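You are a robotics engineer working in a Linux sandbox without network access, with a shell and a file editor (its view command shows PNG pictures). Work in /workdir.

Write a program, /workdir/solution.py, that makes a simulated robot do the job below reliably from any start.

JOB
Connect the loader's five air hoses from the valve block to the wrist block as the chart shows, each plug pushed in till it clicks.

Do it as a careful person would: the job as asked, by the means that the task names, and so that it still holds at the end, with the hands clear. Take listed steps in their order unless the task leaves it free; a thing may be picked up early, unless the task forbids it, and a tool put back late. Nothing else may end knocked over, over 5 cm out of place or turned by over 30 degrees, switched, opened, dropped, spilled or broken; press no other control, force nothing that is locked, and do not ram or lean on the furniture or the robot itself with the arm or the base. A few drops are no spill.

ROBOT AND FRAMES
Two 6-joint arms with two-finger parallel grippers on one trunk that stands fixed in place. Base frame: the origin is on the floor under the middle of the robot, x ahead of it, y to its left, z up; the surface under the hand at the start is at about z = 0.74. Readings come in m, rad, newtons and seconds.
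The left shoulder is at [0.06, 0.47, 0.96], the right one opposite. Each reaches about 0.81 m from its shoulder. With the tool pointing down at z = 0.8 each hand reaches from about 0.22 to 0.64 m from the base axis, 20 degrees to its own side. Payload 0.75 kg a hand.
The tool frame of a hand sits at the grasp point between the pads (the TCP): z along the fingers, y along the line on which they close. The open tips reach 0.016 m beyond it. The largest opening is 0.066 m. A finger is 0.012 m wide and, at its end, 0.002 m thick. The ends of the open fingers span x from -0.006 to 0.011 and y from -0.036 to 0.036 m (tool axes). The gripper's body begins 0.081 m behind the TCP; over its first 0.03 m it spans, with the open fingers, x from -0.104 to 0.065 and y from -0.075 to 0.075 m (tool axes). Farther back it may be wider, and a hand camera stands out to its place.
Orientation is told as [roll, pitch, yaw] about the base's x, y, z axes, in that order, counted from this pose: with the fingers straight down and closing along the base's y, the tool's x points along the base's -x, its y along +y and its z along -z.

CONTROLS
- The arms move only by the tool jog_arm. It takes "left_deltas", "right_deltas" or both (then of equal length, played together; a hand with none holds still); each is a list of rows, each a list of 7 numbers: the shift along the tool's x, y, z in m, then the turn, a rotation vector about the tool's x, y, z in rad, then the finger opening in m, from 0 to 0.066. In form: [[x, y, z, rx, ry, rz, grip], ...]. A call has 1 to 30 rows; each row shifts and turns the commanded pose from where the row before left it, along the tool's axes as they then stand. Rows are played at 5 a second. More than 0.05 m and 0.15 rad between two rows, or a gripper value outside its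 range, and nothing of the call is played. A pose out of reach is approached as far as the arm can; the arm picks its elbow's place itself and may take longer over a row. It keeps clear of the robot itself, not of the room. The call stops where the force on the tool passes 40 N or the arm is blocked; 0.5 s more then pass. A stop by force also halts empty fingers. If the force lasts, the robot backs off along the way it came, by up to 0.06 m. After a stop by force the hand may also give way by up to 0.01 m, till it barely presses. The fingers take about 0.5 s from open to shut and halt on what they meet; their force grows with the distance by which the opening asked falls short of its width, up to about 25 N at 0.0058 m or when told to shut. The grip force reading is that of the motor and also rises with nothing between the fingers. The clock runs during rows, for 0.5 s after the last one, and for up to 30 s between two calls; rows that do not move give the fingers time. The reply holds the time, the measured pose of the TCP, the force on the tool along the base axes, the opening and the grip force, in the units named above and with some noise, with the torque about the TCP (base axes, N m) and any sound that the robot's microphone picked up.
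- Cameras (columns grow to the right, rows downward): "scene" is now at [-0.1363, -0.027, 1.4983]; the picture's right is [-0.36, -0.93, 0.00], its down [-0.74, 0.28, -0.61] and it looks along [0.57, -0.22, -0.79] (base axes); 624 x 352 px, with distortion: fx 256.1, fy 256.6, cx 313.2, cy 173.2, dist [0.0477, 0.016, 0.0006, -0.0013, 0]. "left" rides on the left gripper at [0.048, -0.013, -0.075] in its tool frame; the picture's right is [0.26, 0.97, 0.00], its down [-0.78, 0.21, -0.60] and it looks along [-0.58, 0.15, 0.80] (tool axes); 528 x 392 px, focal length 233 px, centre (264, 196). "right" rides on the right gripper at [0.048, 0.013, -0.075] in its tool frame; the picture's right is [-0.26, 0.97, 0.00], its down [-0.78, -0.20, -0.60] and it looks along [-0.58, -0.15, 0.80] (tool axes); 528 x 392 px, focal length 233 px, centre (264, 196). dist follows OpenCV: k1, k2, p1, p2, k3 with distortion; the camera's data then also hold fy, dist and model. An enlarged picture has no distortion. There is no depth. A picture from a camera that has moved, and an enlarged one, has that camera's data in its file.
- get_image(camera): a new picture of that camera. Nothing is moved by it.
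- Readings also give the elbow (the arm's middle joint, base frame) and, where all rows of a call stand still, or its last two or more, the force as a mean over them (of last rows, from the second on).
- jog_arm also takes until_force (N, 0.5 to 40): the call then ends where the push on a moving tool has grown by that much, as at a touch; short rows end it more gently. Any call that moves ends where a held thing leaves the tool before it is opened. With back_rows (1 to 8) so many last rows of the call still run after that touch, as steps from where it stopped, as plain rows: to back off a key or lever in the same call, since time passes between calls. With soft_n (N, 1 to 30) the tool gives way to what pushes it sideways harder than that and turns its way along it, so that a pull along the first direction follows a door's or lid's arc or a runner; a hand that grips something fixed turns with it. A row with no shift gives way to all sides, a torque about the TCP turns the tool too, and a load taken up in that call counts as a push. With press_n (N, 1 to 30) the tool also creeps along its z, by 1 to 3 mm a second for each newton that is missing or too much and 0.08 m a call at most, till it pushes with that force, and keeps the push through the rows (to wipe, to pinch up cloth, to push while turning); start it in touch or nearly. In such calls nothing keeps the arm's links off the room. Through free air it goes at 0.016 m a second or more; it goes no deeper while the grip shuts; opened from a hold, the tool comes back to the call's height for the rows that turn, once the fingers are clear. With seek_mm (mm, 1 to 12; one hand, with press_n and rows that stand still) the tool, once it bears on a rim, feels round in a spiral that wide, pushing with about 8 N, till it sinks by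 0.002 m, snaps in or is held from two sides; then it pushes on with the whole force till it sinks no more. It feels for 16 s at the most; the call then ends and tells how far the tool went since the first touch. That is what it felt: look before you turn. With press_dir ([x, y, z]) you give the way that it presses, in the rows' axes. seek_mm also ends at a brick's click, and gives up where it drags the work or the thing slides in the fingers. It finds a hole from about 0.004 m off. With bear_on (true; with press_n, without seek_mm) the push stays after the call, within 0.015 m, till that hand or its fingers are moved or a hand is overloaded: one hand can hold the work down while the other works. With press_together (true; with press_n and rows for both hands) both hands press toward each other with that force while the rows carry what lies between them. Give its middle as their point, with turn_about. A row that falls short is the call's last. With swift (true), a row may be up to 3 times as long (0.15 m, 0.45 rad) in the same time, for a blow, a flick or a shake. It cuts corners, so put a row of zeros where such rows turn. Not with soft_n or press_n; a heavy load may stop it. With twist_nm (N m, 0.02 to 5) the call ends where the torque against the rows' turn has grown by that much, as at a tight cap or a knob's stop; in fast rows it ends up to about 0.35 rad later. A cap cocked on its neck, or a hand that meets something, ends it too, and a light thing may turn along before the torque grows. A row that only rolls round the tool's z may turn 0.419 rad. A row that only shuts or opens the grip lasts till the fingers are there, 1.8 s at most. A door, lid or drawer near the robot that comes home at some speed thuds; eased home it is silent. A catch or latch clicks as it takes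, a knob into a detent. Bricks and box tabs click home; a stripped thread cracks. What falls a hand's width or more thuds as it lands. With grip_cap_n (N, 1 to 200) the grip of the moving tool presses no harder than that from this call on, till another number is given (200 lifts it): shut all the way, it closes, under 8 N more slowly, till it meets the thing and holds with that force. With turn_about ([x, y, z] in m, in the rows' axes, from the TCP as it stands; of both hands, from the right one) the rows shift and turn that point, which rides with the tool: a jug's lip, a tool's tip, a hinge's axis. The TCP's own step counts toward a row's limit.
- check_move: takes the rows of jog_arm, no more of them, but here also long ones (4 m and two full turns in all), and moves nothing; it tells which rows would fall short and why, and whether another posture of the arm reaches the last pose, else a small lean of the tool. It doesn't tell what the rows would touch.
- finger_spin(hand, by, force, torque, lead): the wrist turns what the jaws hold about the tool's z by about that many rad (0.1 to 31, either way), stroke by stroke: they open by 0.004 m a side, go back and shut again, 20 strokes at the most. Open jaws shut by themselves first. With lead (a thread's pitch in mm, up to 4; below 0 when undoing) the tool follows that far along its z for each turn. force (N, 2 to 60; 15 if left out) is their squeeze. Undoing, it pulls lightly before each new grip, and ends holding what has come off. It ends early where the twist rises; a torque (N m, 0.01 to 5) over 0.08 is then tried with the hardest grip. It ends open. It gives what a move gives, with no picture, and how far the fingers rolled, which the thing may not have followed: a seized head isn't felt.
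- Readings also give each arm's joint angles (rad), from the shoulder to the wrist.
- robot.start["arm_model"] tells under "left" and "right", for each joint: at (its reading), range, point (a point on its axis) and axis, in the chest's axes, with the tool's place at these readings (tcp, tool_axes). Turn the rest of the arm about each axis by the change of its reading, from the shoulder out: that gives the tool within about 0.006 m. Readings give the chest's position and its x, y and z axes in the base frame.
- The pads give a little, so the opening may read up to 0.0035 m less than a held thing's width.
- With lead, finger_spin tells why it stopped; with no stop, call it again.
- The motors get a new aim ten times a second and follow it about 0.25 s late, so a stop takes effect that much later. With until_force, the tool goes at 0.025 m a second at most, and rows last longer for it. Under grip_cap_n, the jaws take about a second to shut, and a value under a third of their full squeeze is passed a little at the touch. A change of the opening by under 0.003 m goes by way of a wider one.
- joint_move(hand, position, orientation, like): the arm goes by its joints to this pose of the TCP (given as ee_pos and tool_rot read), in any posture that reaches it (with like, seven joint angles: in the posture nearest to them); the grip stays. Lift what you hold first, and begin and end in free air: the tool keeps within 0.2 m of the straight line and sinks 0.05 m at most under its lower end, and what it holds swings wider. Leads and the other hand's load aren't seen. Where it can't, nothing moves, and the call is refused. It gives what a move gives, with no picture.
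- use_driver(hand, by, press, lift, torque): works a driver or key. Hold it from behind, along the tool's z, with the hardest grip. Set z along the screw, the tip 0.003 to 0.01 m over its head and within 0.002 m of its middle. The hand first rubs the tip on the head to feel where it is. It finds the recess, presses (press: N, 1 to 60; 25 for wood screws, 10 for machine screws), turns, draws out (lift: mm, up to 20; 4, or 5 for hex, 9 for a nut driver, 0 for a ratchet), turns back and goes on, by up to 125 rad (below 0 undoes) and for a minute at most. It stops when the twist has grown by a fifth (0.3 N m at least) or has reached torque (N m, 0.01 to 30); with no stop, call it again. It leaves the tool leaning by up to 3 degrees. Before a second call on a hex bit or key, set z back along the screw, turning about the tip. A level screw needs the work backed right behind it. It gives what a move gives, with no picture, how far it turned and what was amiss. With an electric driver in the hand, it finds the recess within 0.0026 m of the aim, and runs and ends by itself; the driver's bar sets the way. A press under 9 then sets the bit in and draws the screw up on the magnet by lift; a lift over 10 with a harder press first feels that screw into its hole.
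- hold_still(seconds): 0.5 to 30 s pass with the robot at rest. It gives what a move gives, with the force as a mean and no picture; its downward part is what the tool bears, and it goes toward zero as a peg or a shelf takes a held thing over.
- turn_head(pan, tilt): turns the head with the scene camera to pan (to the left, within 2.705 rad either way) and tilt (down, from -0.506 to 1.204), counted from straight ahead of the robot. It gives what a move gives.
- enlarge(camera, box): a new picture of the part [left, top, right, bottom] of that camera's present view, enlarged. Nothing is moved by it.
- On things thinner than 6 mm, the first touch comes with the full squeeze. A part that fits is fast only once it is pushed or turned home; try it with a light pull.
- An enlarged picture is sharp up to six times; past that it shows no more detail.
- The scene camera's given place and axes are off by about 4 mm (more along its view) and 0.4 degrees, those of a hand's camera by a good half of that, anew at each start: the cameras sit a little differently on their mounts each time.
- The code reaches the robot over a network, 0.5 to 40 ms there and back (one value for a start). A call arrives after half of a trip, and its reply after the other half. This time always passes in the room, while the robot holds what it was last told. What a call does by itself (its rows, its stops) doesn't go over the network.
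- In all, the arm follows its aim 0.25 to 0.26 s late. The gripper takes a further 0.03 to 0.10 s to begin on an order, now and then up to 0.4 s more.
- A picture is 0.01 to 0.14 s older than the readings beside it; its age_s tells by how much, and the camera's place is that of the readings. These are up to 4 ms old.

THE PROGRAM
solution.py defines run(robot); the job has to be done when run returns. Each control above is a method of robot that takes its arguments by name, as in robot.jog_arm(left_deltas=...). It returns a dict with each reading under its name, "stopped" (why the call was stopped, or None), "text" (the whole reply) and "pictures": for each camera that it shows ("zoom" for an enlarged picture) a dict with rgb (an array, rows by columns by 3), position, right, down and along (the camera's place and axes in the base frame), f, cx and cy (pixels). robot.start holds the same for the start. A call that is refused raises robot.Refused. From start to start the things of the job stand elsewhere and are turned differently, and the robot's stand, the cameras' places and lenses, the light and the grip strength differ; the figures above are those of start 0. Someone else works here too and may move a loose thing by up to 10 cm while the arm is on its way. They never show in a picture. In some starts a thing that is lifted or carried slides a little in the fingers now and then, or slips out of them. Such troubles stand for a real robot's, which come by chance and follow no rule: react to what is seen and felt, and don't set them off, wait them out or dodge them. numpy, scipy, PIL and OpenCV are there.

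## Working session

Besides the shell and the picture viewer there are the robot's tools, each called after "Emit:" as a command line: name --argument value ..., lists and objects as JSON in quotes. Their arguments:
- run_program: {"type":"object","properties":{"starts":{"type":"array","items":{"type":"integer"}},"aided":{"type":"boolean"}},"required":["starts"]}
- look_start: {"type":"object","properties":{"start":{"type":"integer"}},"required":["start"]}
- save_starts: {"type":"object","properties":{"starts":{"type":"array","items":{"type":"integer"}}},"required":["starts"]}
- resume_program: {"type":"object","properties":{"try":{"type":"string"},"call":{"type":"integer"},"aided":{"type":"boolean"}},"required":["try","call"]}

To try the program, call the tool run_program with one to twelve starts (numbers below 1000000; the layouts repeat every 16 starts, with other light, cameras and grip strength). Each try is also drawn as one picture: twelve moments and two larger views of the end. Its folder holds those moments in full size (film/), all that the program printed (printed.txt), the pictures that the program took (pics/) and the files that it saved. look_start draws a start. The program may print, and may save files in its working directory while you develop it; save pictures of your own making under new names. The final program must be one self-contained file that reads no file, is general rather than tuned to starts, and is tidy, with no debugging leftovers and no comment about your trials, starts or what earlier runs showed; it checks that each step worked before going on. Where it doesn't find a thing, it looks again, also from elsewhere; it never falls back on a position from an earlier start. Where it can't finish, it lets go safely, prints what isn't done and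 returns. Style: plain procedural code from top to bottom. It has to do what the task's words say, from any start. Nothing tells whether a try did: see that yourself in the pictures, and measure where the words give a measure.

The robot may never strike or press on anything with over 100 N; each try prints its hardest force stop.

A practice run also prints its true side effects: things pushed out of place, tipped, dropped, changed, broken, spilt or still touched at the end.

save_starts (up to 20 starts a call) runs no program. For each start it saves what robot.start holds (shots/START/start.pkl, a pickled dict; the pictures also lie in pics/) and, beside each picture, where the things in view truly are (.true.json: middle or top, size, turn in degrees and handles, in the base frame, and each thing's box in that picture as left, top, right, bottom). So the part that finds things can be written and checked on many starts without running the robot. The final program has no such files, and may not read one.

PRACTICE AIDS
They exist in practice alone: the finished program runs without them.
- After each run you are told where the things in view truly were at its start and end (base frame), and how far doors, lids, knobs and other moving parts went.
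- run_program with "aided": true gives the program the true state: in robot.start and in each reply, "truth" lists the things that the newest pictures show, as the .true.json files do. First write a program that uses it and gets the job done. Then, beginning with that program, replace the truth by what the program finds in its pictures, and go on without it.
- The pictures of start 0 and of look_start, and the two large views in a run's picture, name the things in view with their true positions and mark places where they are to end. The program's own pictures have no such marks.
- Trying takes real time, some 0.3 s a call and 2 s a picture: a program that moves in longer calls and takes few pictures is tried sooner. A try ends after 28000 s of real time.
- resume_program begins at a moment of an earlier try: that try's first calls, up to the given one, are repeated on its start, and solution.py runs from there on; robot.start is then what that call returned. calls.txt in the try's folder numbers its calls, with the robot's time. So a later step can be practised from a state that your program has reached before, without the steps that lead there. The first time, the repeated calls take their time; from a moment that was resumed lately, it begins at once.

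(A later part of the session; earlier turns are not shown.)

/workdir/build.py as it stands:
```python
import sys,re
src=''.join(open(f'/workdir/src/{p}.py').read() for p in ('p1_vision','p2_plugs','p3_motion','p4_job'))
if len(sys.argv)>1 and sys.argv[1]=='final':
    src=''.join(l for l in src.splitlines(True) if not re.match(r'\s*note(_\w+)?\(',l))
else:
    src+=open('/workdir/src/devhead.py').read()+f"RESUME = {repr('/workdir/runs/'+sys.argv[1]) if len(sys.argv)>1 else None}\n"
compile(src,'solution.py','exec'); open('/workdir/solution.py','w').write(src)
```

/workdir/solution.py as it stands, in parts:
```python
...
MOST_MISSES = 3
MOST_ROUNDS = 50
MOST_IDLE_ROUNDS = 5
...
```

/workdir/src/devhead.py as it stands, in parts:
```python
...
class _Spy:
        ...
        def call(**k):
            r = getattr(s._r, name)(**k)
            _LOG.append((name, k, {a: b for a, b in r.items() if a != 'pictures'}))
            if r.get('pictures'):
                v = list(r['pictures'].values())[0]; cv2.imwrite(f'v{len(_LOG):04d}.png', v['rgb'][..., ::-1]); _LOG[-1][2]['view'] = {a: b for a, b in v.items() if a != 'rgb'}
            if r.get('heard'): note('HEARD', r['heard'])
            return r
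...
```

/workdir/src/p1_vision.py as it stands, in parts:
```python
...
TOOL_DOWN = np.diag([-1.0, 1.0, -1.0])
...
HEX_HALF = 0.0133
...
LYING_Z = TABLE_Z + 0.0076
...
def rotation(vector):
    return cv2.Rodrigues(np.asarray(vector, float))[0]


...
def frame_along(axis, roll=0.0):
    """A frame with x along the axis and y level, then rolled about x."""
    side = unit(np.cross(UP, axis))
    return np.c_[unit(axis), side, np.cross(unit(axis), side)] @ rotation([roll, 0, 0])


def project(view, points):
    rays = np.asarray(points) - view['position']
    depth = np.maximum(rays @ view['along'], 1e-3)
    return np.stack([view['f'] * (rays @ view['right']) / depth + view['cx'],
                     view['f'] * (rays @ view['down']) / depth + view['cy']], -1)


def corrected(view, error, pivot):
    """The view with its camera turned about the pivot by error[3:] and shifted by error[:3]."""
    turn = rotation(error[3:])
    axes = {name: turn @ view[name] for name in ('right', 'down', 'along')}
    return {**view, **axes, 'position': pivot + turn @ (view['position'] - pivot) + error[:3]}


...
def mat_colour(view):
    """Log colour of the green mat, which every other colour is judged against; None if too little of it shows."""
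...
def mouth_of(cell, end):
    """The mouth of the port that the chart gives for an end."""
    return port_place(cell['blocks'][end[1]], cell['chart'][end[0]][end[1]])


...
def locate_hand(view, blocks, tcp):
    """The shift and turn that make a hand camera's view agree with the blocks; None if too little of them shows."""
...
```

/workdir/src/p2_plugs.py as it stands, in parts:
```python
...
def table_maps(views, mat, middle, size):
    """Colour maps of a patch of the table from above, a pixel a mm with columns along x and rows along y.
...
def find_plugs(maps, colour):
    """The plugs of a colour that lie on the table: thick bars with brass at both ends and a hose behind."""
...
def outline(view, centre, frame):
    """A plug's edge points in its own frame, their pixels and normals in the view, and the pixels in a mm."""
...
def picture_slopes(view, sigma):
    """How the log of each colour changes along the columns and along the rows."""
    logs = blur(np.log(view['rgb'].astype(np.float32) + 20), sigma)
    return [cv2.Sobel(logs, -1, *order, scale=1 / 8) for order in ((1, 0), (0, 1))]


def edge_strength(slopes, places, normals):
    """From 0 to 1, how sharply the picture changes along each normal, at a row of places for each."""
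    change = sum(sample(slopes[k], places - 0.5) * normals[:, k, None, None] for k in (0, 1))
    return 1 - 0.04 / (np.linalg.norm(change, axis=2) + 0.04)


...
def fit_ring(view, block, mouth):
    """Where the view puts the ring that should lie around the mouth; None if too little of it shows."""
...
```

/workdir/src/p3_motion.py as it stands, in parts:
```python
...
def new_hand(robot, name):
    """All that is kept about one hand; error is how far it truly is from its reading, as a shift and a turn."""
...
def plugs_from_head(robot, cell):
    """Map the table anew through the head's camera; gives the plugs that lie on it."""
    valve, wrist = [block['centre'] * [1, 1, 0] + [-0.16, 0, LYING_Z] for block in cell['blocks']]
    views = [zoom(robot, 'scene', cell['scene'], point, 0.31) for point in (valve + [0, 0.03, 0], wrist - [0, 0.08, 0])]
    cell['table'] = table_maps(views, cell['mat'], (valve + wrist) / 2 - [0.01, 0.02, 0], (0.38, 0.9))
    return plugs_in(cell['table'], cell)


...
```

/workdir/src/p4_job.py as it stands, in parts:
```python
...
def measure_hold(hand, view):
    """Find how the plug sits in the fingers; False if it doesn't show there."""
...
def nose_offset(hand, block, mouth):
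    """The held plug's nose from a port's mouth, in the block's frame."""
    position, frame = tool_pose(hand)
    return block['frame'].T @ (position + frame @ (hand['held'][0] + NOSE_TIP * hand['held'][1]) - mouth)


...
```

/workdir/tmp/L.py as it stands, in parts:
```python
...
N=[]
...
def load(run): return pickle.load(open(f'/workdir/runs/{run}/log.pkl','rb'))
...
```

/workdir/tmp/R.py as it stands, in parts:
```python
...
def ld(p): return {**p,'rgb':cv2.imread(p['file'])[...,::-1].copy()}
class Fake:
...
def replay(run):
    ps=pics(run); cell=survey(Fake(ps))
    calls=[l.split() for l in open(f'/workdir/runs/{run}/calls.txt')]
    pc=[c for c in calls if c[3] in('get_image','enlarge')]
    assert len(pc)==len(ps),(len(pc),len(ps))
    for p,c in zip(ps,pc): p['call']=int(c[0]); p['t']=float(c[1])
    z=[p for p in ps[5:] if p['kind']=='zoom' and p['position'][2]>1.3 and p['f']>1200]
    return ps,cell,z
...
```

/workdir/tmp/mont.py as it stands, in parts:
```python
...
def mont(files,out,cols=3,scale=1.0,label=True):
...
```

View /workdir/tmp/a.png

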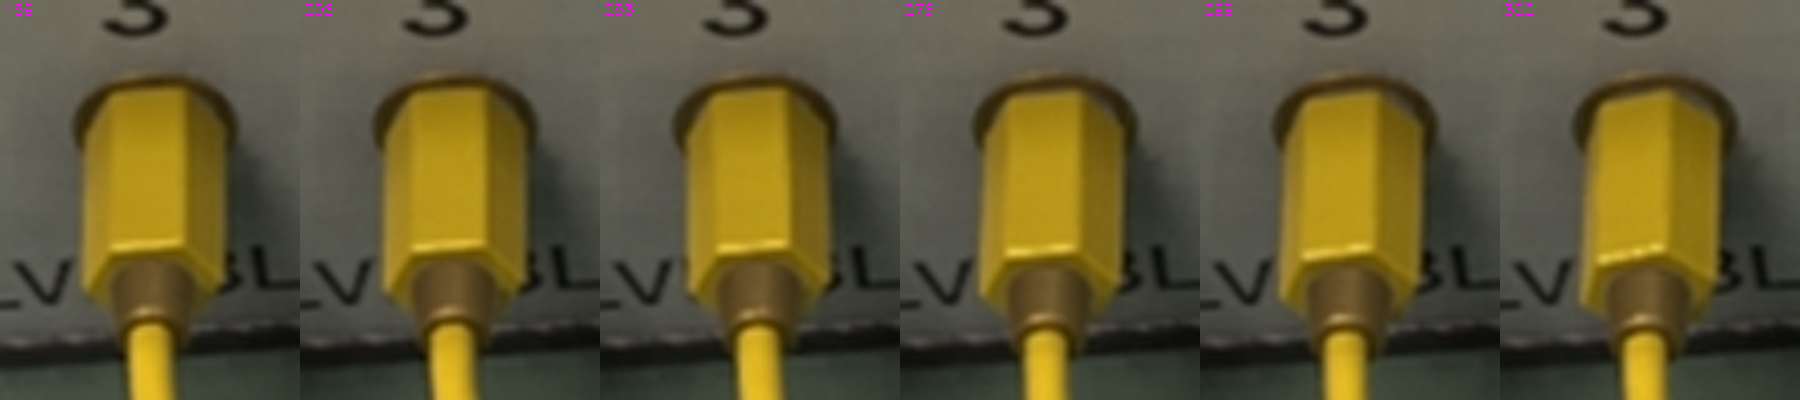

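```bash
cd /workdir; cp solution.py tmp/final_v1.py; python3 build.py; python3 - <<'EOF'
s=open('/workdir/solution.py').read()
s=s.replace("MOST_ROUNDS = 50","MOST_ROUNDS = 5")
open('/workdir/solution.py','w').write(s)
EOF
cd tmp; python3 R.py 033_start2003; python3 R.py 033_start2008
```

```text
16 19 20.1 
63 75 69.9 r1 0.4
109 129 117.8 r1 0.4 y1 -1.0
157 183 167.0 y0 -1.0 r1 -0.4 y1 -1.2
205 236 216.1 r0 -1.0 y0 -1.0 r1 -0.2 y1 -1.2
253 287 264.3 r0 -1.0 y0 -1.0 r1 -0.2 y1 -1.2 g1 -0.2
301 338 318.7 r0 -1.0 y0 -1.0 w0 -0.2 r1 -0.2 y1 -1.2 g1 -0.2
352 392 371.6 r0 -1.0 y0 -1.0 g0 -0.2 w0 -0.2 r1 -0.2 y1 -1.0 g1 -0.2
400 443 421.1 r0 -1.0 y0 -1.0 g0 -0.2 w0 -0.2 r1 -0.4 y1 -1.0 g1 -0.2 w1 -0.2
459 504 467.1 b0 -0.6 r0 -1.0 y0 -1.0 g0 0.0 w0 -0.2 r1 -0.2 y1 -1.2 g1 -0.2 w1 -0.2
506 553 517.4 b0 -1.0 r0 -1.0 y0 -1.0 g0 0.0 w0 -0.2 b1 -0.4 r1 -0.2 y1 -1.2 g1 -0.2 w1 -0.2
508 555 518.5 b0 -1.0 r0 -1.0 y0 -1.0 g0 -0.2 w0 -0.2 b1 -0.4 r1 -0.2 y1 -1.2 g1 -0.2 w1 -0.2
17 20 20.4 
63 75 70.2 y0 0.4
109 128 115.6 y0 0.4 y1 0.2
177 205 184.7 y0 0.4 r1 0.4 y1 0.2
225 257 236.8 r0 0.4 y0 0.4 r1 0.4 y1 0.4
271 306 283.6 r0 0.4 y0 0.4 r1 0.4 y1 0.2 w1 1.4
319 358 334.8 r0 0.4 y0 0.4 w0 -0.2 r1 0.4 y1 0.2 w1 1.2
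360 400 355.3 r0 0.4 y0 0.4 w0 -0.2 r1 0.4 y1 0.2 w1 1.2
431 474 414.5 r0 0.4 y0 0.4 g0 -1.0 w0 -0.2 r1 0.4 y1 0.2 w1 1.2
502 547 470.9 r0 0.4 y0 0.4 g0 -0.2 w0 -0.2 r1 0.4 y1 0.2 g1 0.2 w1 1.2
580 628 561.8 r0 0.2 y0 0.4 g0 0.0 w0 -0.2 r1 0.4 y1 0.2 g1 0.2 w1 1.2
616 666 602.6 r0 0.2 y0 0.4 g0 0.0 w0 -0.2 r1 0.4 y1 0.2 g1 0.2 w1 1.2
626 676 613.5 r0 0.2 y0 0.4 g0 0.0 w0 -0.2 r1 0.4 y1 0.2 g1 0.2 w1 1.2
663 714 654.0 r0 0.2 y0 0.4 g0 0.2 w0 -0.2 r1 0.4 y1 0.2 g1 0.2 w1 1.2
673 725 665.5 r0 0.2 y0 0.4 g0 0.0 w0 -0.2 r1 0.4 y1 0.2 g1 0.2 w1 1.0
721 774 718.1 b0 -0.4 r0 0.2 y0 0.4 g0 0.2 w0 -0.2 r1 0.4 y1 0.2 g1 0.2 w1 1.0
731 784 728.9 b0 -0.4 r0 0.2 y0 0.4 g0 0.0 w0 -0.2 r1 0.4 y1 0.2 g1 0.2 w1 1.0
741 795 739.5 b0 -0.4 r0 0.2 y0 0.4 g0 0.0 w0 -0.2 r1 0.4 y1 0.2 g1 0.2 w1 1.0
751 805 750.2 b0 -0.4 r0 0.2 y0 0.4 g0 0.0 w0 -0.2 r1 0.4 y1 0.2 g1 0.2 w1 1.0
777 832 780.4 b0 -0.4 r0 0.2 y0 0.4 g0 0.0 w0 -0.2 r1 0.4 y1 0.2 g1 0.2 w1 1.0
787 842 792.3 b0 -0.4 r0 0.2 y0 0.4 g0 0.0 w0 -0.2 r1 0.4 y1 0.2 g1 0.2 w1 1.0
797 852 804.2 b0 -0.4 r0 0.2 y0 0.4 g0 0.2 w0 -0.2 r1 0.4 y1 0.2 g1 0.2 w1 1.0
807 862 816.1 b0 -0.4 r0 0.2 y0 0.4 g0 0.0 w0 -0.2 r1 0.4 y1 0.2 g1 0.4 w1 1.0
818 874 826.5 b0 -0.4 r0 0.2 y0 0.4 g0 0.2 w0 -0.2 r1 0.4 y1 0.2 g1 0.2 w1 1.0
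828 884 838.7 b0 -0.4 r0 0.2 y0 0.4 g0 0.0 w0 -0.2 r1 0.4 y1 0.2 g1 0.2 w1 1.0
838 894 850.8 b0 -0.4 r0 0.2 y0 0.4 g0 0.2 w0 -0.2 r1 0.4 y1 0.2 g1 0.2 w1 1.0
848 904 862.9 b0 -0.4 r0 0.2 y0 0.4 g0 0.0 w0 -0.2 r1 0.4 y1 0.2 g1 0.4 w1 1.0
859 916 873.3 b0 -0.4 r0 0.2 y0 0.4 g0 0.0 w0 -0.2 r1 0.4 y1 0.2 g1 0.2 w1 1.0
869 926 885.4 b0 -0.4 r0 0.2 y0 0.4 g0 0.0 w0 -0.2 r1 0.4 y1 0.2 g1 0.2 w1 1.0
879 936 897.5 b0 -0.4 r0 0.2 y0 0.4 g0 0.0 w0 -0.2 r1 0.4 y1 0.2 g1 0.2 w1 1.0
889 946 909.5 b0 -0.4 r0 0.2 y0 0.4 g0 0.0 w0 -0.2 r1 0.4 y1 0.2 g1 0.2 w1 1.0
920 978 954.8 b0 -0.4 r0 0.2 y0 0.4 g0 0.0 w0 -0.2 r1 0.4 y1 0.2 g1 0.2 w1 1.0
965 1024 1004.9 b0 -0.4 r0 0.2 y0 0.4 g0 0.0 w0 0.0 b1 1.6 r1 0.4 y1 0.2 g1 0.2 w1 1.0
967 1026 1006.4 b0 -0.4 r0 0.2 y0 0.4 g0 0.0 w0 -0.2 b1 1.6 r1 0.4 y1 0.2 g1 0.2 w1 1.0
```

Emit:
resume_program --try "033_start2000" --call 252 --aided true

```text
start 2000: the program crashed; ended at 268 s after 0 calls; force stops 0; side effects: none; picture: runs/034_start2000/film.png
truly, at the start (base frame, m): green air hose middle [0.325, -0.167, 0.744]; green hose plug middle [0.371, 0.058, 0.748], turned 50.0 degrees; green hose plug middle [0.315, -0.397, 0.748], turned 116.0 degrees; blue air hose middle [0.239, -0.004, 0.744]; blue hose plug middle [0.196, 0.223, 0.748], turned 101.0 degrees; blue hose plug middle [0.282, -0.231, 0.748], turned 21.0 degrees; white air hose middle [0.28, -0.101, 0.75]; white hose plug middle [0.307, 0.124, 0.748], turned 165.0 degrees; white hose plug middle [0.323, -0.323, 0.748], turned 21.0 degrees; red air hose middle [0.421, -0.021, 0.745]; red hose plug middle [0.478, 0.203, 0.748], turned 27.0 degrees; red hose plug middle [0.361, -0.243, 0.748], turned 106.0 degrees; yellow air hose middle [0.435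, -0.074, 0.743]; yellow hose plug middle [0.403, 0.154, 0.748], turned 53.0 degrees; yellow hose plug middle [0.443, -0.3, 0.748], turned 36.0 degrees
truly, at the end (base frame, m): green air hose middle [0.356, -0.101, 0.755]; green hose plug middle [0.504, 0.036, 0.785], turned 84.0 degrees; green hose plug middle [0.3, -0.317, 0.748], turned 160.0 degrees; blue air hose middle [0.239, -0.004, 0.744]; blue hose plug middle [0.196, 0.223, 0.748], turned 101.0 degrees; blue hose plug middle [0.282, -0.231, 0.748], turned 24.0 degrees; white air hose middle [0.28, -0.101, 0.75]; white hose plug middle [0.307, 0.124, 0.748], turned 165.0 degrees; white hose plug middle [0.323, -0.323, 0.748], turned 21.0 degrees; red air hose middle [0.399, 0.005, 0.761]; red hose plug middle [0.504, 0.124, 0.785], turned 88.0 degrees; red hose plug middle [0.504, -0.112, 0.784], turned -155.0 degrees; yellow air hose middle [0.413, -0.085, 0.768]; yellow hose plug middle [0.499, 0.079, 0.784], turned -84.0 degrees; yellow hose plug middle [0.504, -0.244, 0.785], turned 90.0 degrees; clamp nut middle [0.415, -0.64, 0.87], turned -90.0 degrees
calls 0 real 0 seated 0 failed 0 stops 0
Traceback (most recent call last):
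  File "solution.py", line 1499, in run
    else: _run(spy)
          ~~~~^^^^^
  File "solution.py", line 1442, in run
    hands = [new_hand(robot, name) for name in HANDS]
             ~~~~~~~~^^^^^^^^^^^^^
  File "solution.py", line 576, in new_hand
    view = robot.start['pictures'][name]
           ~~~~~~~~~~~~~~~~~~~~~~~^^^^^^
KeyError: 'left'
```

```bash
cd /workdir/tmp; cat > R3.py <<'EOF'
# pictures of a final-build try by call number: python3 R3.py RUN call...
from R import *
run=sys.argv[1]; ps,cell,z=replay(run)
if len(sys.argv)==4 and sys.argv[2]=='list':
    a,b=map(int,sys.argv[3].split('-')); print(' '.join(f"{p['call']}:{'S' if p['position'][2]>1.3 else 'H'}{int(p['f'])}" for p in ps if a<=p['call']<=b)); sys.exit()
ims=[]
for c in map(int,sys.argv[2:]):
    p=min(ps,key=lambda p:abs(p['call']-c)); im=cv2.imread(p['file']); cv2.putText(im,str(p['call']),(3,14),0,0.5,(255,0,255),1); ims.append(im)
mont(ims,'/workdir/tmp/a.png',3)
EOF
python3 R3.py 033_start2008 list 500-968
```

```text
502:S1561 503:S1532 504:S1008 505:S1007 509:H480 512:H480 521:H694 524:H232 527:H694 531:H694 548:H694 552:H696 565:H691 580:S1561 581:S1532 582:S1008 583:S1007 587:H480 590:H480 596:H694 616:S1561 617:S1532 618:S1008 619:S1007 623:H480 626:S1561 627:S1532 628:S1008 629:S1007 633:H480 636:H480 643:H691 663:S1561 664:S1532 665:S1008 666:S1007 670:H480 673:S1561 674:S1532 675:S1008 676:S1007 680:H480 683:H480 693:H694 696:H232 699:H696 703:H691 721:S1561 722:S1532 723:S1008 724:S1007 728:H480 731:S1561 732:S1532 733:S1008 734:S1007 738:H480 741:S1561 742:S1532 743:S1008 744:S1007 748:H480 751:S1561 752:S1532 753:S1008 754:S1007 759:H480 761:H477 777:S1561 778:S1532 779:S1008 780:S1007 784:H480 787:S1561 788:S1532 789:S1008 790:S1007 794:H480 797:S1561 798:S1532 799:S1008 800:S1007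 804:H480 807:S1561 808:S1532 809:S1008 810:S1007 815:H480 818:S1561 819:S1532 820:S1008 821:S1007 825:H480 828:S1561 829:S1532 830:S1008 831:S1007 835:H480 838:S1561 839:S1532 840:S1008 841:S1007 845:H480 848:S1561 849:S1532 850:S1008 851:S1007 856:H480 859:S1561 860:S1532 861:S1008 862:S1007 866:H480 869:S1561 870:S1532 871:S1008 872:S1007 876:H480 879:S1561 880:S1532 881:S1008 882:S1007 886:H480 889:S1561 890:S1532 891:S1008 892:S1007 897:H480 899:H480 920:S1561 921:S1532 922:S1008 923:S1007 927:H480 930:H480 937:H694 940:H232 943:H691 947:H691 965:S1561 966:S1532 967:S1561 968:S1532
```

Emit:
save_starts --starts '[2000,2008]'

```text
shots/2000: start.pkl, pics/000_scene.true.json, pics/000_right.true.json, pics/000_left.true.json
shots/2008: start.pkl, pics/000_scene.true.json, pics/000_right.true.json, pics/000_left.true.json
```

```bash
cd /workdir/tmp; python3 R3.py 033_start2008 724 728 761 780 784 815 856 899 923
```

```text
(no output)
```

View /workdir/tmp/a.png

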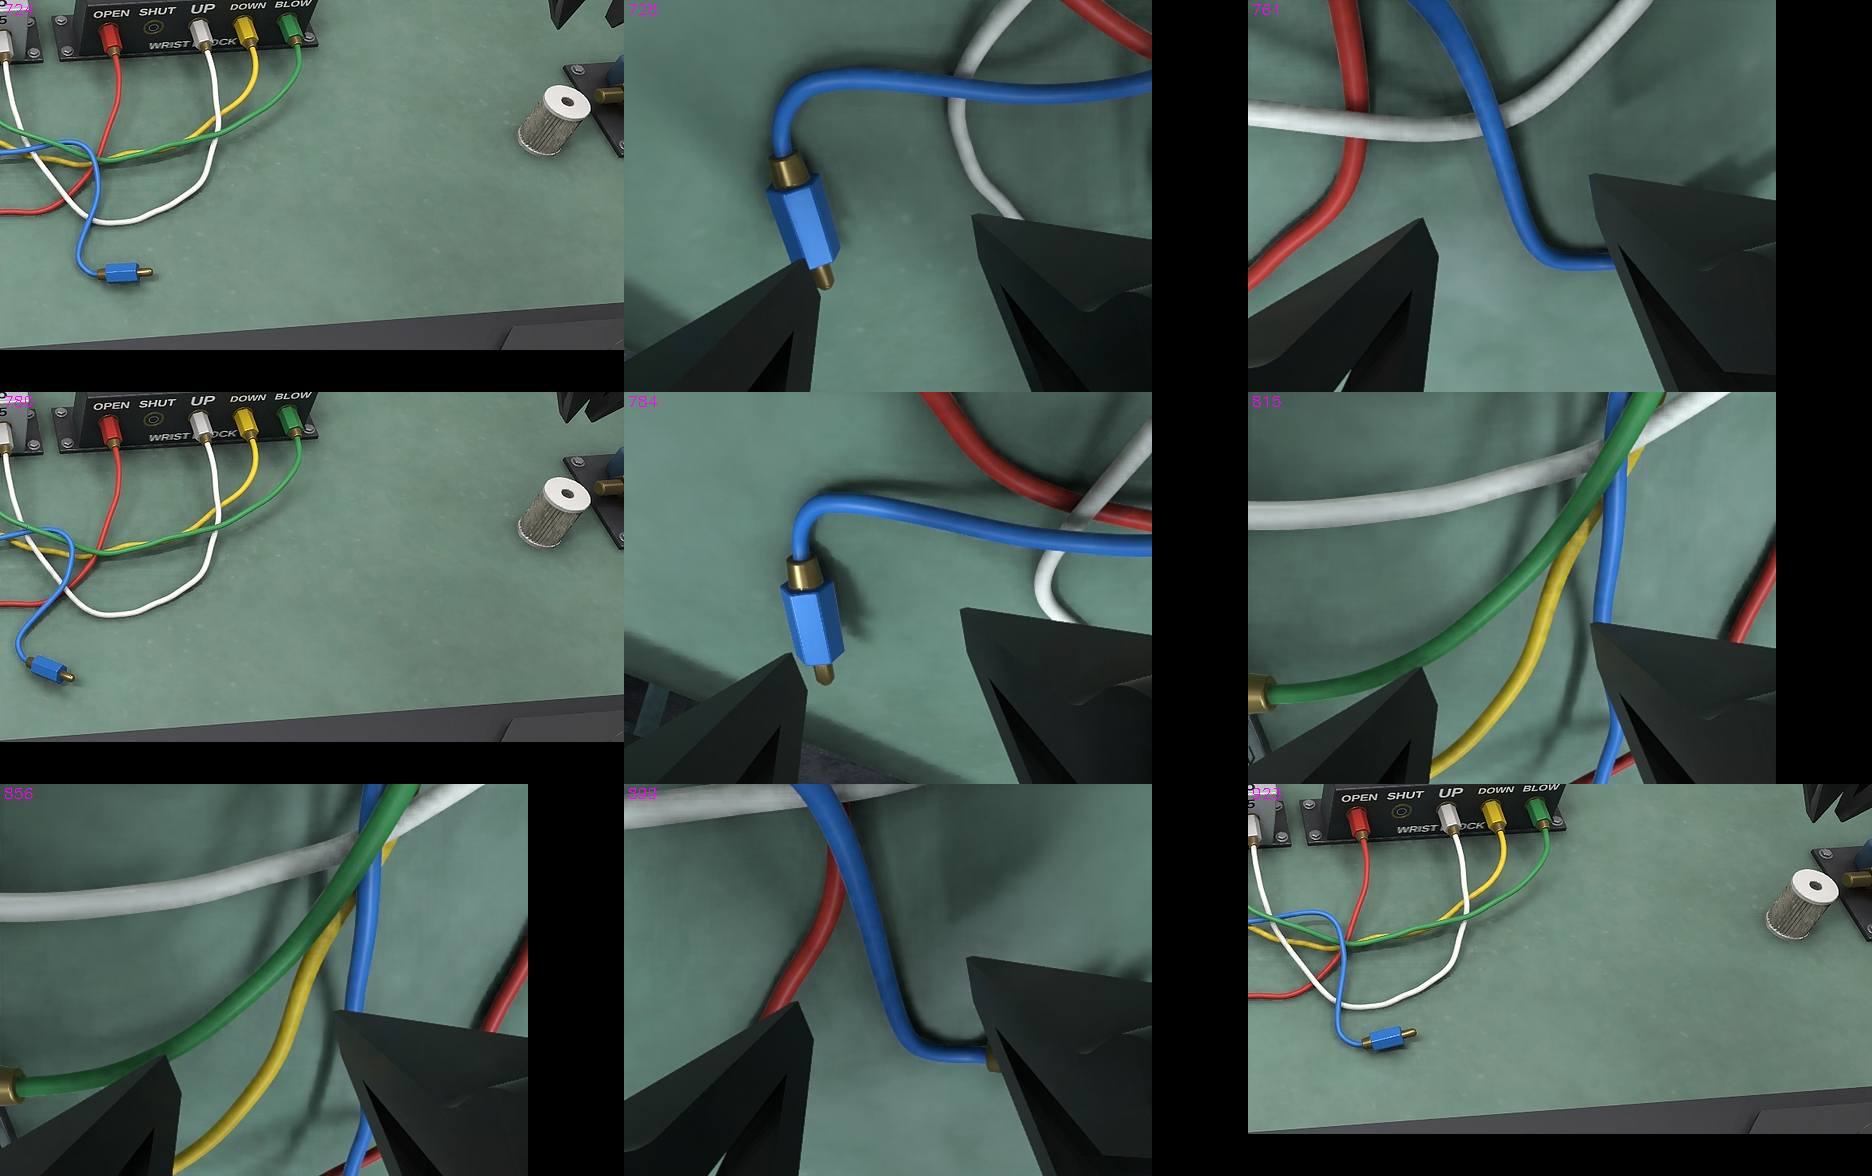

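```bash
cd /workdir/tmp; cat > q1.py <<'EOF'
from R import *
run='033_start2008'; ps,cell,z=replay(run)
P={p['call']:p for p in ps}
for s,h in ((582,587),(618,623),(665,670),(723,728),(733,738),(779,784),(820,825),(922,927),(922,930)):
    cell['seated']=set()
    found=[p for p in plugs_from_head(Fake([P[s],P[s+1]]),cell) if p['colour']=='blue']
    v=ld(P[h]); mat=mat_colour(v)
    ray=v['along']+v['right']*(264-v['cx'])/v['f']+v['down']*(196-v['cy'])/v['f']; pt=v['position']+ray*(LYING_Z-v['position'][2])/ray[2]
    near=find_plugs(table_maps([v],mat,pt,(0.16,0.16)),'blue')
    print(s,[(p['centre'][:2],round(float(p['score']),2)) for p in found],'| aimed',pt[:2],'| hand',[(p['centre'][:2],round(float(p['score']),2)) for p in near])
EOF
python3 q1.py
```

```text
582 [(array([0.239, 0.085]), 1.0), (array([ 0.281, -0.154]), 0.79)] | aimed [0.244 0.083] | hand [(array([0.249, 0.094]), 0.86)]
618 [(array([0.256, 0.078]), 1.0), (array([ 0.284, -0.175]), 0.82)] | aimed [ 0.298 -0.171] | hand [(array([ 0.27 , -0.168]), 0.83)]
665 [(array([0.259, 0.071]), 1.0), (array([ 0.283, -0.181]), 0.79)] | aimed [ 0.297 -0.177] | hand [(array([ 0.268, -0.172]), 0.86)]
723 [(array([ 0.277, -0.186]), 0.9)] | aimed [ 0.289 -0.182] | hand [(array([ 0.262, -0.182]), 0.89)]
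733 [(array([ 0.277, -0.186]), 0.9)] | aimed [ 0.289 -0.181] | hand [(array([ 0.263, -0.18 ]), 0.89)]
779 [(array([ 0.279, -0.123]), 0.72)] | aimed [ 0.294 -0.12 ] | hand [(array([ 0.255, -0.124]), 0.62)]
820 [(array([ 0.279, -0.123]), 0.72)] | aimed [ 0.294 -0.12 ] | hand [(array([ 0.254, -0.125]), 0.63)]
922 [(array([ 0.294, -0.203]), 0.93)] | aimed [ 0.305 -0.198] | hand [(array([ 0.279, -0.198]), 0.89)]
922 [(array([ 0.294, -0.203]), 0.93)] | aimed [ 0.276 -0.191] | hand []
```

```bash
cd /workdir/tmp; cat > q2.py <<'EOF'
from R import *
run=sys.argv[1]; ps,cell,z=replay(run)
for p in ps:
    if p['kind'] in('left','right'):
        v=ld(p); tcp=v['position']+0.09*v['along']
        e=locate_hand(v,cell['blocks'],tcp)
        print(p['call'],p['kind'],v['position'],None if e is None else (e[:3]*1e3,np.degrees(e[3:]),N[-1][-1]))
EOF
python3 q2.py 033_start2008; python3 R3.py 033_start2008 509 512 521 524 527 531 548 552 565
```

```text
10 left [ 0.371 -0.032  0.913] (array([-0.247,  2.579,  1.834]), array([-2.712,  2.189,  1.878]), np.int64(24))
14 right [ 0.375 -0.296  0.914] (array([ 3.655, -2.128,  1.489]), array([-1.349, -0.164, -2.346]), np.int64(26))
38 left [ 0.369 -0.007  0.927] (array([3.002, 5.042, 4.352]), array([-2.982,  1.775,  2.598]), np.int64(20))
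84 right [ 0.362 -0.314  0.907] (array([ 7.229, -2.122,  4.219]), array([-0.784, -1.922, -2.187]), np.int64(23))
131 right [ 0.365 -0.195  0.912] (array([ 5.023, -2.261,  3.24 ]), array([-1.191, -1.992, -2.676]), np.int64(23))
199 left [0.365 0.015 0.911] (array([0.907, 4.797, 1.919]), array([-2.946,  1.912,  2.393]), np.int64(12))
247 right [ 0.363 -0.277  0.911] (array([ 7.081, -1.544,  4.491]), array([-1.208, -2.091, -2.579]), np.int64(17))
294 right [ 0.367 -0.102  0.926] (array([ 3.891, -2.781,  1.751]), array([-1.482, -1.335, -2.968]), np.int64(32))
325 left [ 0.222 -0.007  1.053] (array([-0.379,  0.599,  5.802]), array([-2.135,  2.421,  1.479]), np.int64(11))
328 right [ 0.225 -0.323  1.058] None
366 left [ 0.224 -0.008  1.05 ] (array([-2.341,  0.046,  3.022]), array([-2.229,  1.784,  1.651]), np.int64(12))
369 right [ 0.228 -0.323  1.061] None
406 right [ 0.386 -0.064  0.949] None
464 right [ 0.385 -0.39   0.943] (array([ 0.961, -2.199, -1.963]), array([-1.946,  2.63 , -1.65 ]), np.int64(12))
524 right [ 0.368 -0.23   0.907] (array([ 6.627, -0.87 ,  5.397]), array([-0.529, -2.818, -2.308]), np.int64(23))
696 left [0.368 0.053 0.914] None
940 right [ 0.391 -0.244  0.922] (array([ 4.452, -4.196,  2.545]), array([-2.14 , -0.785, -2.713]), np.int64(9))
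```

View /workdir/tmp/a.png

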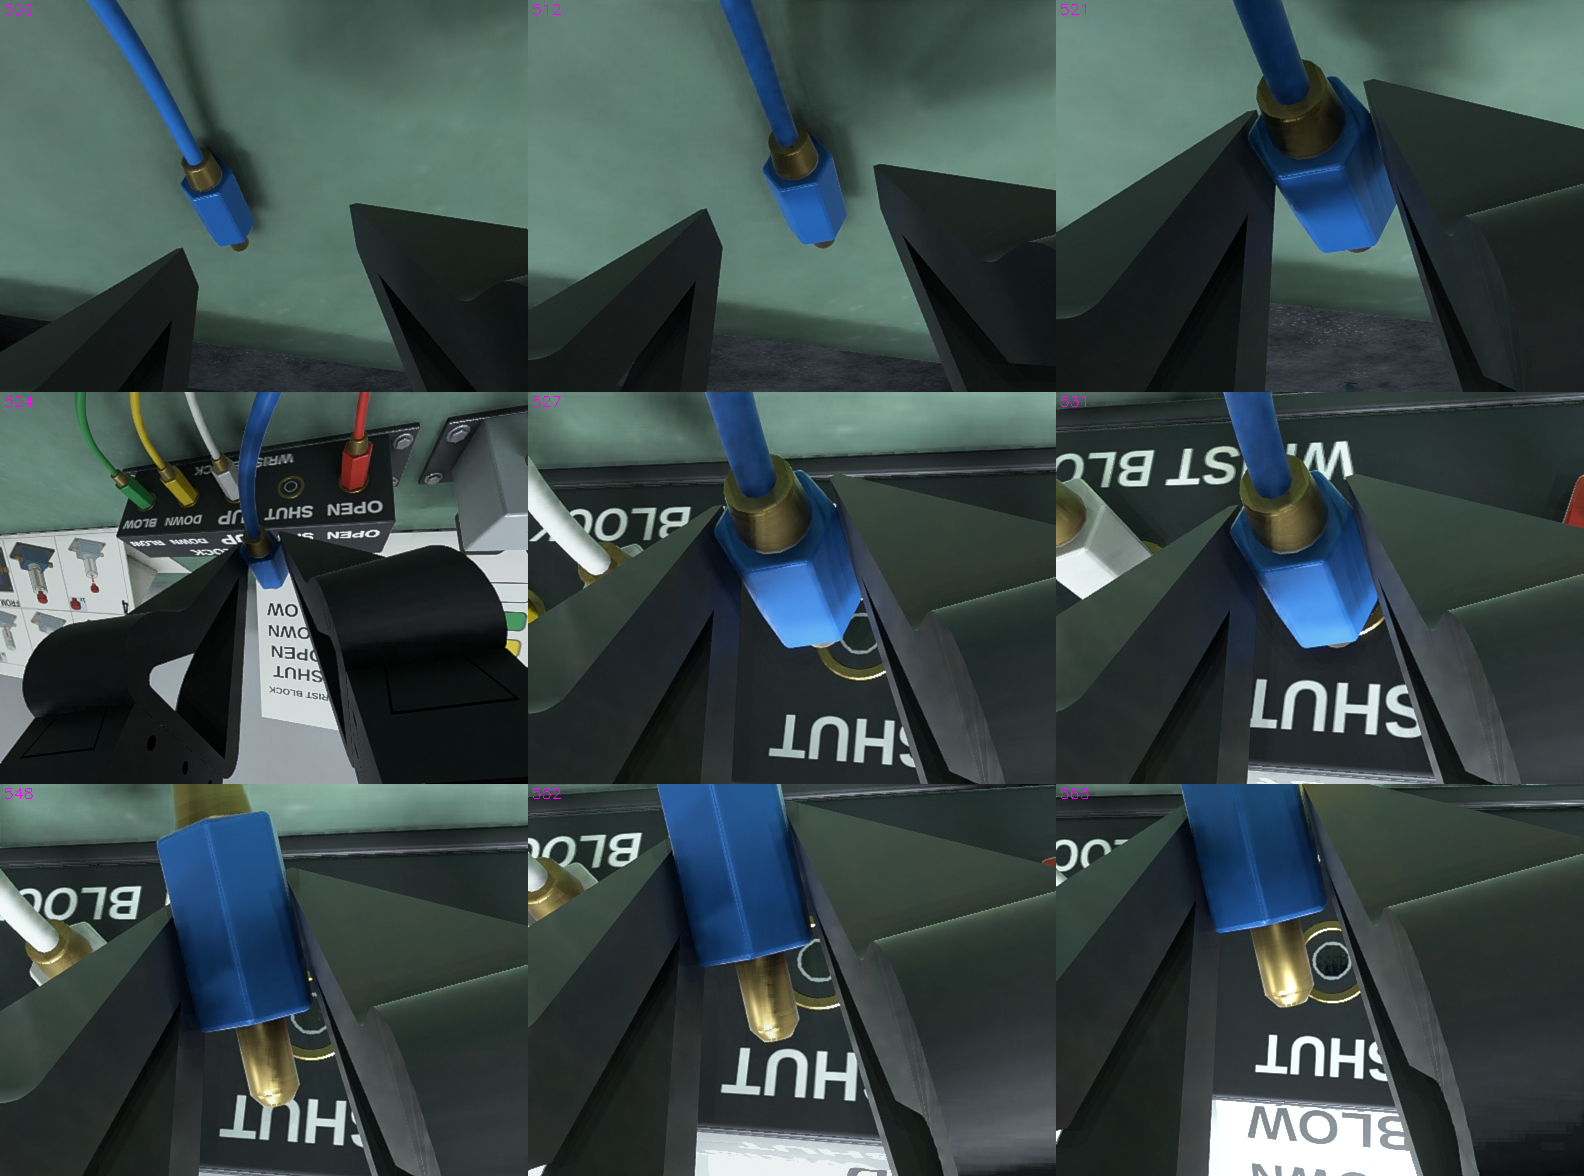

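```bash
cd /workdir/tmp; cat > s1.py <<'EOF'
import re,glob,numpy as np
np.set_printoptions(precision=2,suppress=True,linewidth=200)
rows=[];ins=[]
for f in sorted(glob.glob('../runs/02[45]_*/notes.txt')+glob.glob('../runs/03[12]_*/notes.txt')):
    k=0;cur=None;ring=None
    for l in open(f):
        l=l.replace('np.float32','')
        if '] hold ' in l:
            m=re.findall(r'-?\d+\.?\d*(?:e-?\d+)?',l.split('hold')[1]); hold=list(map(float,m))
        if '] insert ' in l: k=0; cur=dict(f=f[8:-10],n=l.split(']')[0][1:],pitch=np.degrees(np.arcsin(hold[6])),tries=0,ok=False,hid=0); ins.append(cur)
        if 'glide -0.03 ' in l and cur: cur['tries']+=1
        if 'ring hidden' in l and cur: cur['hid']+=1; k+=1
        if '== after' in l and cur: cur['ok']='seated' in l; cur=None
        if '] ring [' in l: ring=list(map(float,re.findall(r'-?\d+\.?\d*(?:e-?\d+)?',l.split('ring')[1])))
        if '] sight [' in l and cur:
            s=list(map(float,re.findall(r'-?\d+\.?\d*(?:e-?\d+)?',l.split('sight')[1])))[:3]
            rows.append((k,*ring,*s,np.linalg.norm(s),len(ins)-1)); k+=1
R=np.array(rows); print(len(R),'cols k cy cz size arc height rms sx sy sz norm')
for name,sel in(('first',R[:,0]==0),('later',R[:,0]>0)):
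    print(name,sel.sum(),'norm pct',np.percentile(R[sel,10],[50,90,99,100]),'size',np.percentile(np.abs(R[sel,3])*100,[50,90,99,100]),'rms',np.percentile(R[sel,6],[50,90,99,100]))
for r in R[(R[:,10]>np.where(R[:,0]==0,5,2.5))|(np.abs(R[:,3])>0.03)|(R[:,6]>0.4)]: i=ins[int(r[-1])]; print(r[:-1],i['f'],i['n'],round(i['pitch']),i['tries'],i['ok'])
for lo,hi in((-20,10),(10,13),(13,16),(16,20),(20,30),(30,60)):
    S=[i for i in ins if lo<=i['pitch']<hi and i['tries']]
    print(lo,hi,len(S),'first try',sum(i['ok'] and i['tries']==1 for i in S),'ok',sum(i['ok'] for i in S),'hidden',sum(i['hid']>0 for i in S))
print([(i['f'],i['n'],round(i['pitch']),i['tries'],i['ok']) for i in ins if i['tries']>1])
EOF
python3 s1.py
```

```text
780 cols k cy cz size arc height rms sx sy sz norm
first 366 norm pct [1.9  3.42 6.48 8.06] size [0.62 1.42 2.21 3.52] rms [0.09 0.14 0.17 0.19]
later 414 norm pct [0.82 1.48 2.61 3.97] size [0.34 0.91 1.64 2.5 ] rms [0.11 0.15 0.19 0.21]
[ 1.    1.14 -0.78 -0.02 54.    0.66  0.15 -2.08  1.5   0.09  2.57] 024_start1 319 29 2 True
[ 0.   -2.37  5.89  0.   56.    0.66  0.18  0.47 -2.44  5.72  6.24] 025_start18 525 30 1 True
[ 3.    2.89  1.88  0.01 35.    0.67  0.1   0.66  2.91  1.46  3.32] 025_start20 182 27 2 True
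[ 0.   -2.96 -6.78 -0.01 27.    0.68  0.1  -1.05 -2.81 -6.25  6.93] 025_start24 348 15 2 True
[ 1.   -0.69 -0.21 -0.03 67.    0.65  0.1  -2.92 -0.12  1.64  3.35] 025_start24 348 15 2 True
[ 1.    0.53  0.2  -0.02 38.    0.65  0.12 -2.53  1.03  1.34  3.04] 025_start27 444 26 1 True
[ 0.    0.55 -7.53 -0.04 46.    0.64  0.07 -5.1   0.45 -5.46  7.48] 025_start27 547 23 1 True
[ 0.   -5.92  4.65  0.02 49.    0.67  0.09  3.3  -6.51  3.43  8.06] 031_start34 581 29 1 True
[ 0.   -1.3   1.89  0.03 52.    0.62  0.14  4.1  -1.97 -0.24  4.55] 032_start102 447 19 1 True
[ 0.    4.39 -0.86  0.02 72.    0.7   0.04  2.84  3.95 -1.84  5.2 ] 032_start104 150 26 1 True
[ 1.   -0.05 -0.01  0.02 63.    0.63  0.21  2.19 -0.49 -1.35  2.62] 032_start104 510 13 2 True
[ 3.    3.03  3.49  0.01 53.    0.71  0.12  1.71  2.63  2.43  3.97] 032_start107 425 28 2 True
[ 0.   -0.49 -7.33 -0.01 72.    0.62  0.06 -1.35 -0.53 -6.84  7.  ] 032_start107 497 25 1 True
[ 0.   -4.74  0.2  -0.01 72.    0.62  0.03 -1.82 -4.79  1.01  5.22] 032_start110 301 24 1 True
-20 10 0 first try 0 ok 0 hidden 0
10 13 3 first try 1 ok 2 hidden 0
13 16 28 first try 24 ok 28 hidden 0
16 20 21 first try 19 ok 21 hidden 0
20 30 307 first try 291 ok 302 hidden 0
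30 60 7 first try 7 ok 7 hidden 0
[('024_start1', '319', 29, 2, True), ('024_start1', '501', 24, 2, True), ('024_start13', '36', 13, 2, True), ('025_start20', '182', 27, 2, True), ('025_start22', '434', 19, 2, True), ('025_start24', '348', 15, 2, True), ('025_start25', '328', 25, 2, True), ('025_start27', '380', 27, 2, False), ('031_start26', '425', 27, 2, True), ('031_start37', '60', 27, 2, False), ('031_start37', '269', 26, 2, True), ('031_start37', '646', 27, 3, True), ('031_start40', '383', 13, 3, True), ('032_start102', '498', 19, 2, True), ('032_start103', '526', 13, 4, False), ('032_start104', '75', 26, 3, True), ('032_start104', '510', 13, 2, True), ('032_start106', '220', 13, 2, True), ('032_start107', '425', 28, 2, True), ('032_start108', '570', 29, 2, True), ('032_start111', '528', 27, 2, True)]
```

```bash
cd /workdir/tmp; cat > q3.py <<'EOF'
from R import *
run='033_start2008'; ps,cell,z=replay(run); P={p['call']:p for p in ps}
st=pickle.load(open('/workdir/shots/2008/start.pkl','rb'))
hand=new_hand(types.SimpleNamespace(start=st),'right'); cam=hand['camera']
def tcp_of(v):
    F=np.array([v['right'],v['down'],v['along']]).T@np.array([cam['right'],cam['down'],cam['along']]); return v['position']-F@cam['position'],F
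v=ld(P[524]); e=locate_hand(v,cell['blocks'],tcp_of(v)[0]); print(e)
end=('blue',1); block=cell['blocks'][1]; mouth=mouth_of(cell,end); held=None
for c in (521,527,531,548,552,565):
    v=ld(P[c]); t,F=tcp_of(v); v=corrected(v,e,t); pos,fr=t+e[:3],rotation(e[3:])@F
    if held is None: held=np.array([-0.003,0,0.015]),np.array([-np.cos(.3),0,np.sin(.3)])
    h={'held':held,'error':np.zeros(6),'name':'x','reply':{'x_ee_pos':pos,'x_tool_rot':Rotation.from_matrix(fr@TOOL_DOWN).as_euler('xyz'),'x_opening':0}}
    ok=measure_hold(h,v); held=h['held']; print(c,ok,N[-1][1:4],'nose',nose_offset(h,block,mouth)*1e3)
    if c>521:
        r=fit_ring(v,block,mouth); print('    ',N[-1])
        if r is not None: e[:3]+=mouth-r; print('    corr',(mouth-r)*1e3)
EOF
python3 q3.py
```

```text
[ 0.007 -0.001  0.005 -0.009 -0.049 -0.04 ]
521 True (np.float64(0.6024606565306239), array([-4.256,  0.884, 15.902]), array([-0.875,  0.006,  0.483])) nose [-253.633 -110.698  -21.182]
527 True (np.float64(0.6871626700348858), array([-2.897,  1.049, 14.059]), array([-0.875, -0.007,  0.484])) nose [-25.228  -5.375   8.397]
     ('ring', array([3.33 , 0.525]), 'size', np.float64(-0.004435820671817381), 'arc', np.int64(21), 'height', np.float32(0.6549672), 'rms', np.float64(0.08738027730427045))
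    corr [-0.621  3.446  0.733]
531 True (np.float64(0.6846775639598708), array([-2.946,  1.014, 14.163]), array([-0.875, -0.008,  0.484])) nose [-2.762  1.67  11.111]
     ('ring hidden', np.int64(14))
548 False (np.float64(0.443644127157231), array([-13.937,   2.088,  16.051]), array([-0.78 , -0.016,  0.625])) nose [-23.226  -0.366  10.918]
     ('ring hidden', np.int64(13))
552 True (np.float64(0.497951205407612), array([-15.448,   2.584,  16.663]), array([-0.794,  0.019,  0.607])) nose [-2.693 -0.457  7.039]
     ('ring hidden', np.int64(13))
565 True (np.float64(0.5737004277118601), array([-31.614,   2.907,  24.18 ]), array([-0.666, -0.01 ,  0.746])) nose [-18.996  -2.825   2.732]
     ('ring', array([4.681, 1.383]), 'size', np.float64(0.0228951557685963), 'arc', np.int64(28), 'height', np.float32(0.57053626), 'rms', np.float64(0.16603190591579814))
    corr [3.78  4.13  0.758]
```

```bash
cd /workdir/tmp; cat > s2.py <<'EOF'
import re,glob,numpy as np
np.set_printoptions(precision=1,suppress=True,linewidth=200)
num=lambda s:list(map(float,re.findall(r'-?\d+\.?\d*(?:e-?\d+)?',s)))
D=[];fails=[];ag=[]
def eff(d): # displacement of a point ahead of the TCP as the camera sees it
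    return np.linalg.norm(d[:3]+np.cross(np.radians(d[3:]),[60,0,-50]))
for f in sorted(glob.glob('../runs/02[45]_*/notes.txt')+glob.glob('../runs/03[12]_*/notes.txt')):
    H={'left':[],'right':[]};loc=None
    for l in open(f):
        if '] locate' in l: loc=num(l.split('locate')[1])
        if '] error' in l:
            h=l.split()[2]; e=np.array(num(l.split(h)[1]))
            if loc is None or loc[-1]<9: fails.append((f[8:-10],l.split(']')[0][1:],loc and loc[-1]))
            else:
                ag.append(loc[-1])
                if H[h]: D.append((eff(np.array(loc[:6])),eff(e-H[h][0]),eff(e-np.median(H[h],0)),loc[-1],*(e-np.median(H[h],0)),f[8:-10],l.split(']')[0][1:]))
                H[h].append(e)
            loc=None
A=np.array([d[:10] for d in D]); print(len(A),'fails',len(fails),fails)
for k,n in enumerate(('last','first','median')): print(n,np.percentile(A[:,k],[50,90,99,100]))
print('agree',np.percentile(ag,[0,1,5,25,50]))
for d in sorted(D,key=lambda d:-max(d[0],d[2]))[:12]: print(np.array(d[:10]),d[10:])
EOF
python3 s2.py
```

```text
343 fails 33 [('024_start10', '457', 7.0), ('024_start12', '330', 8.0), ('024_start12', '474', 7.0), ('024_start13', '397', 7.0), ('024_start15', '359', 7.0), ('024_start15', '466', None), ('024_start15', '510', None), ('024_start7', '434', 6.0), ('025_start18', '528', 8.0), ('025_start21', '401', 6.0), ('025_start24', '351', None), ('025_start25', '404', 8.0), ('025_start25', '457', 8.0), ('025_start27', '43', None), ('025_start27', '496', None), ('025_start27', '550', None), ('025_start30', '522', 7.0), ('031_start28', '392', 8.0), ('031_start34', '584', 8.0), ('031_start40', '386', None), ('031_start46', '445', 8.0), ('032_start102', '450', 8.0), ('032_start103', '529', 6.0), ('032_start104', '513', 8.0), ('032_start105',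 '137', 6.0), ('032_start105', '436', 6.0), ('032_start105', '486', 6.0), ('032_start106', '223', 7.0), ('032_start107', '40', 6.0), ('032_start107', '500', None), ('032_start109', '606', None), ('032_start111', '484', 8.0), ('032_start111', '531', 8.0)]
last [ 2.2  5.1 10.2 13.1]
first [ 2.3  4.6  8.4 11. ]
median [ 1.7  3.9  8.  10.4]
agree [ 9.  9. 10. 14. 17.]
[13.1  3.2  3.9 17.  -3.3 -1.  -1.  -0.2  0.  -0.7] ('025_start24', '489')
[12.1  8.2  5.5 21.   4.6  0.1  1.1  0.1 -0.7 -0.1] ('032_start104', '300')
[11.7  3.4  6.5 16.  -5.9 -1.3 -2.3 -0.1 -0.1 -0.8] ('025_start24', '118')
[10.7 11.   8.  27.   2.5  3.5  3.3  1.3 -1.4  0.7] ('025_start24', '461')
[ 8.1  7.5 10.4 13.  -5.9  4.2 -5.5 -1.2  1.3  0.1] ('032_start104', '457')
[ 9.5  2.2  2.4 11.   1.6  1.8  1.4 -0.5  2.   0.9] ('031_start34', '631')
[ 8.6  8.6  8.6 20.   5.6  0.5  1.7  0.5 -2.2  0. ] ('032_start104', '78')
[ 8.4  5.1  6.  36.  -2.   4.3 -2.3 -0.3  0.7  0.3] ('032_start104', '352')
[ 8.3  8.3  8.3 19.   4.6  0.5  3.6  0.6 -1.8  0.3] ('031_start40', '86')
[ 8.   4.   7.9 18.  -2.5  4.2 -5.3 -1.2  1.3 -0.8] ('032_start104', '250')
[ 7.6  7.6  7.6 19.   4.5 -2.8 -1.7 -1.3 -0.6 -1.6] ('032_start102', '37')
[ 7.4  7.4  7.4 19.   3.9  0.7  3.   0.5 -1.8  0.2] ('025_start24', '88')
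```

```bash
cd /workdir/tmp; cat > q4.py <<'EOF'
from R import *
import matplotlib; matplotlib.use('Agg'); import matplotlib.pyplot as plt
EOF
python3 q4.py 2>&1 | tail -1; cat > q4.py <<'EOF'
from R import *
OUTS=np.arange(-0.004, 0.011, 0.0002)
def curve(view, block, mouth):
    ahead, left, _ = block['frame'].T
    slopes, centre, scores = picture_slopes(view, 0.8), mouth - HEX_HALF * ahead, []
    outs, asides = map(np.ravel, np.meshgrid(OUTS, np.linspace(-0.001, 0.001, 7)))
    for roll in np.radians(range(0, 60, 6)):
        frame = frame_along(ahead, roll)
        points, _, normals, _ = outline(view, centre, frame)
        outside = points[:, 0] < HEX_HALF + 1e-4
        places = (centre + points[outside] @ frame.T)[:, None] - outs[:, None] * ahead + asides[:, None] * left
        scores.append(edge_strength(slopes, project(view, places), normals[outside]).mean(0))
    return np.array(scores).reshape(10,7,-1)
for run,end,calls in (('033_start2000',('yellow',0),(159,206,253,276,299,322)),('033_start2008',('green',0),(431,502,580,663)),('033_start2003',('red',1),(64,110,158,206))):
    ps,cell,z=replay(run); P={p['call']:p for p in ps}
    for c in calls:
        S=curve(ld(P[c]),cell['blocks'][end[1]],mouth_of(cell,end)); k=np.unravel_index(S.argmax(),S.shape)
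        print(c,'roll',k[0],'aside',k[1],'out %.1f'%(OUTS[k[2]]*1e3),' '.join('%d'%(1000*s) for s in S.max((0,1))[5:40:2]))
print(OUTS[5:40:2]*1e3)
EOF
python3 q4.py
```

```text
ModuleNotFoundError: No module named 'matplotlib'
159 roll 0 aside 4 out -1.0 776 785 788 787 794 802 801 799 794 783 769 756 746 733 719 707 687 667
206 roll 0 aside 3 out -0.8 774 784 789 787 790 800 800 799 796 787 777 764 751 740 729 713 694 674
253 roll 0 aside 2 out 0.0 762 779 788 792 788 794 797 799 798 790 783 772 758 744 735 722 702 683
276 roll 0 aside 5 out 0.4 742 760 781 787 788 787 789 800 808 808 802 791 781 768 755 742 733 715
299 roll 9 aside 5 out 0.6 731 753 771 778 784 784 784 794 807 810 807 799 786 775 766 756 746 729
322 roll 8 aside 5 out 0.8 730 751 772 781 791 792 790 798 814 821 820 814 804 793 784 777 766 751
431 roll 7 aside 3 out -1.0 741 750 758 776 792 799 797 796 788 780 771 760 740 730 714 700 684 664
502 roll 7 aside 2 out -0.2 732 749 761 765 773 785 794 801 796 787 778 769 753 739 719 707 695 679
580 roll 6 aside 0 out 0.0 723 741 758 765 767 781 792 797 797 787 776 769 752 738 720 706 696 682
663 roll 6 aside 0 out 0.2 719 742 756 764 767 774 791 798 800 792 778 771 758 742 720 710 700 685
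64 roll 5 aside 1 out 0.4 755 769 775 782 789 808 823 824 825 824 817 810 800 781 762 750 733 710
110 roll 5 aside 1 out 0.4 754 769 776 783 792 809 824 825 825 825 819 812 801 783 761 749 733 712
158 roll 6 aside 2 out -0.4 755 769 777 784 792 814 826 826 824 821 816 808 798 780 759 747 731 709
206 roll 6 aside 3 out -0.2 755 769 778 785 793 813 826 828 824 823 818 810 800 781 760 745 727 706
[-3.  -2.6 -2.2 -1.8 -1.4 -1.  -0.6 -0.2  0.2  0.6  1.   1.4  1.8  2.2  2.6  3.   3.4  3.8]
```

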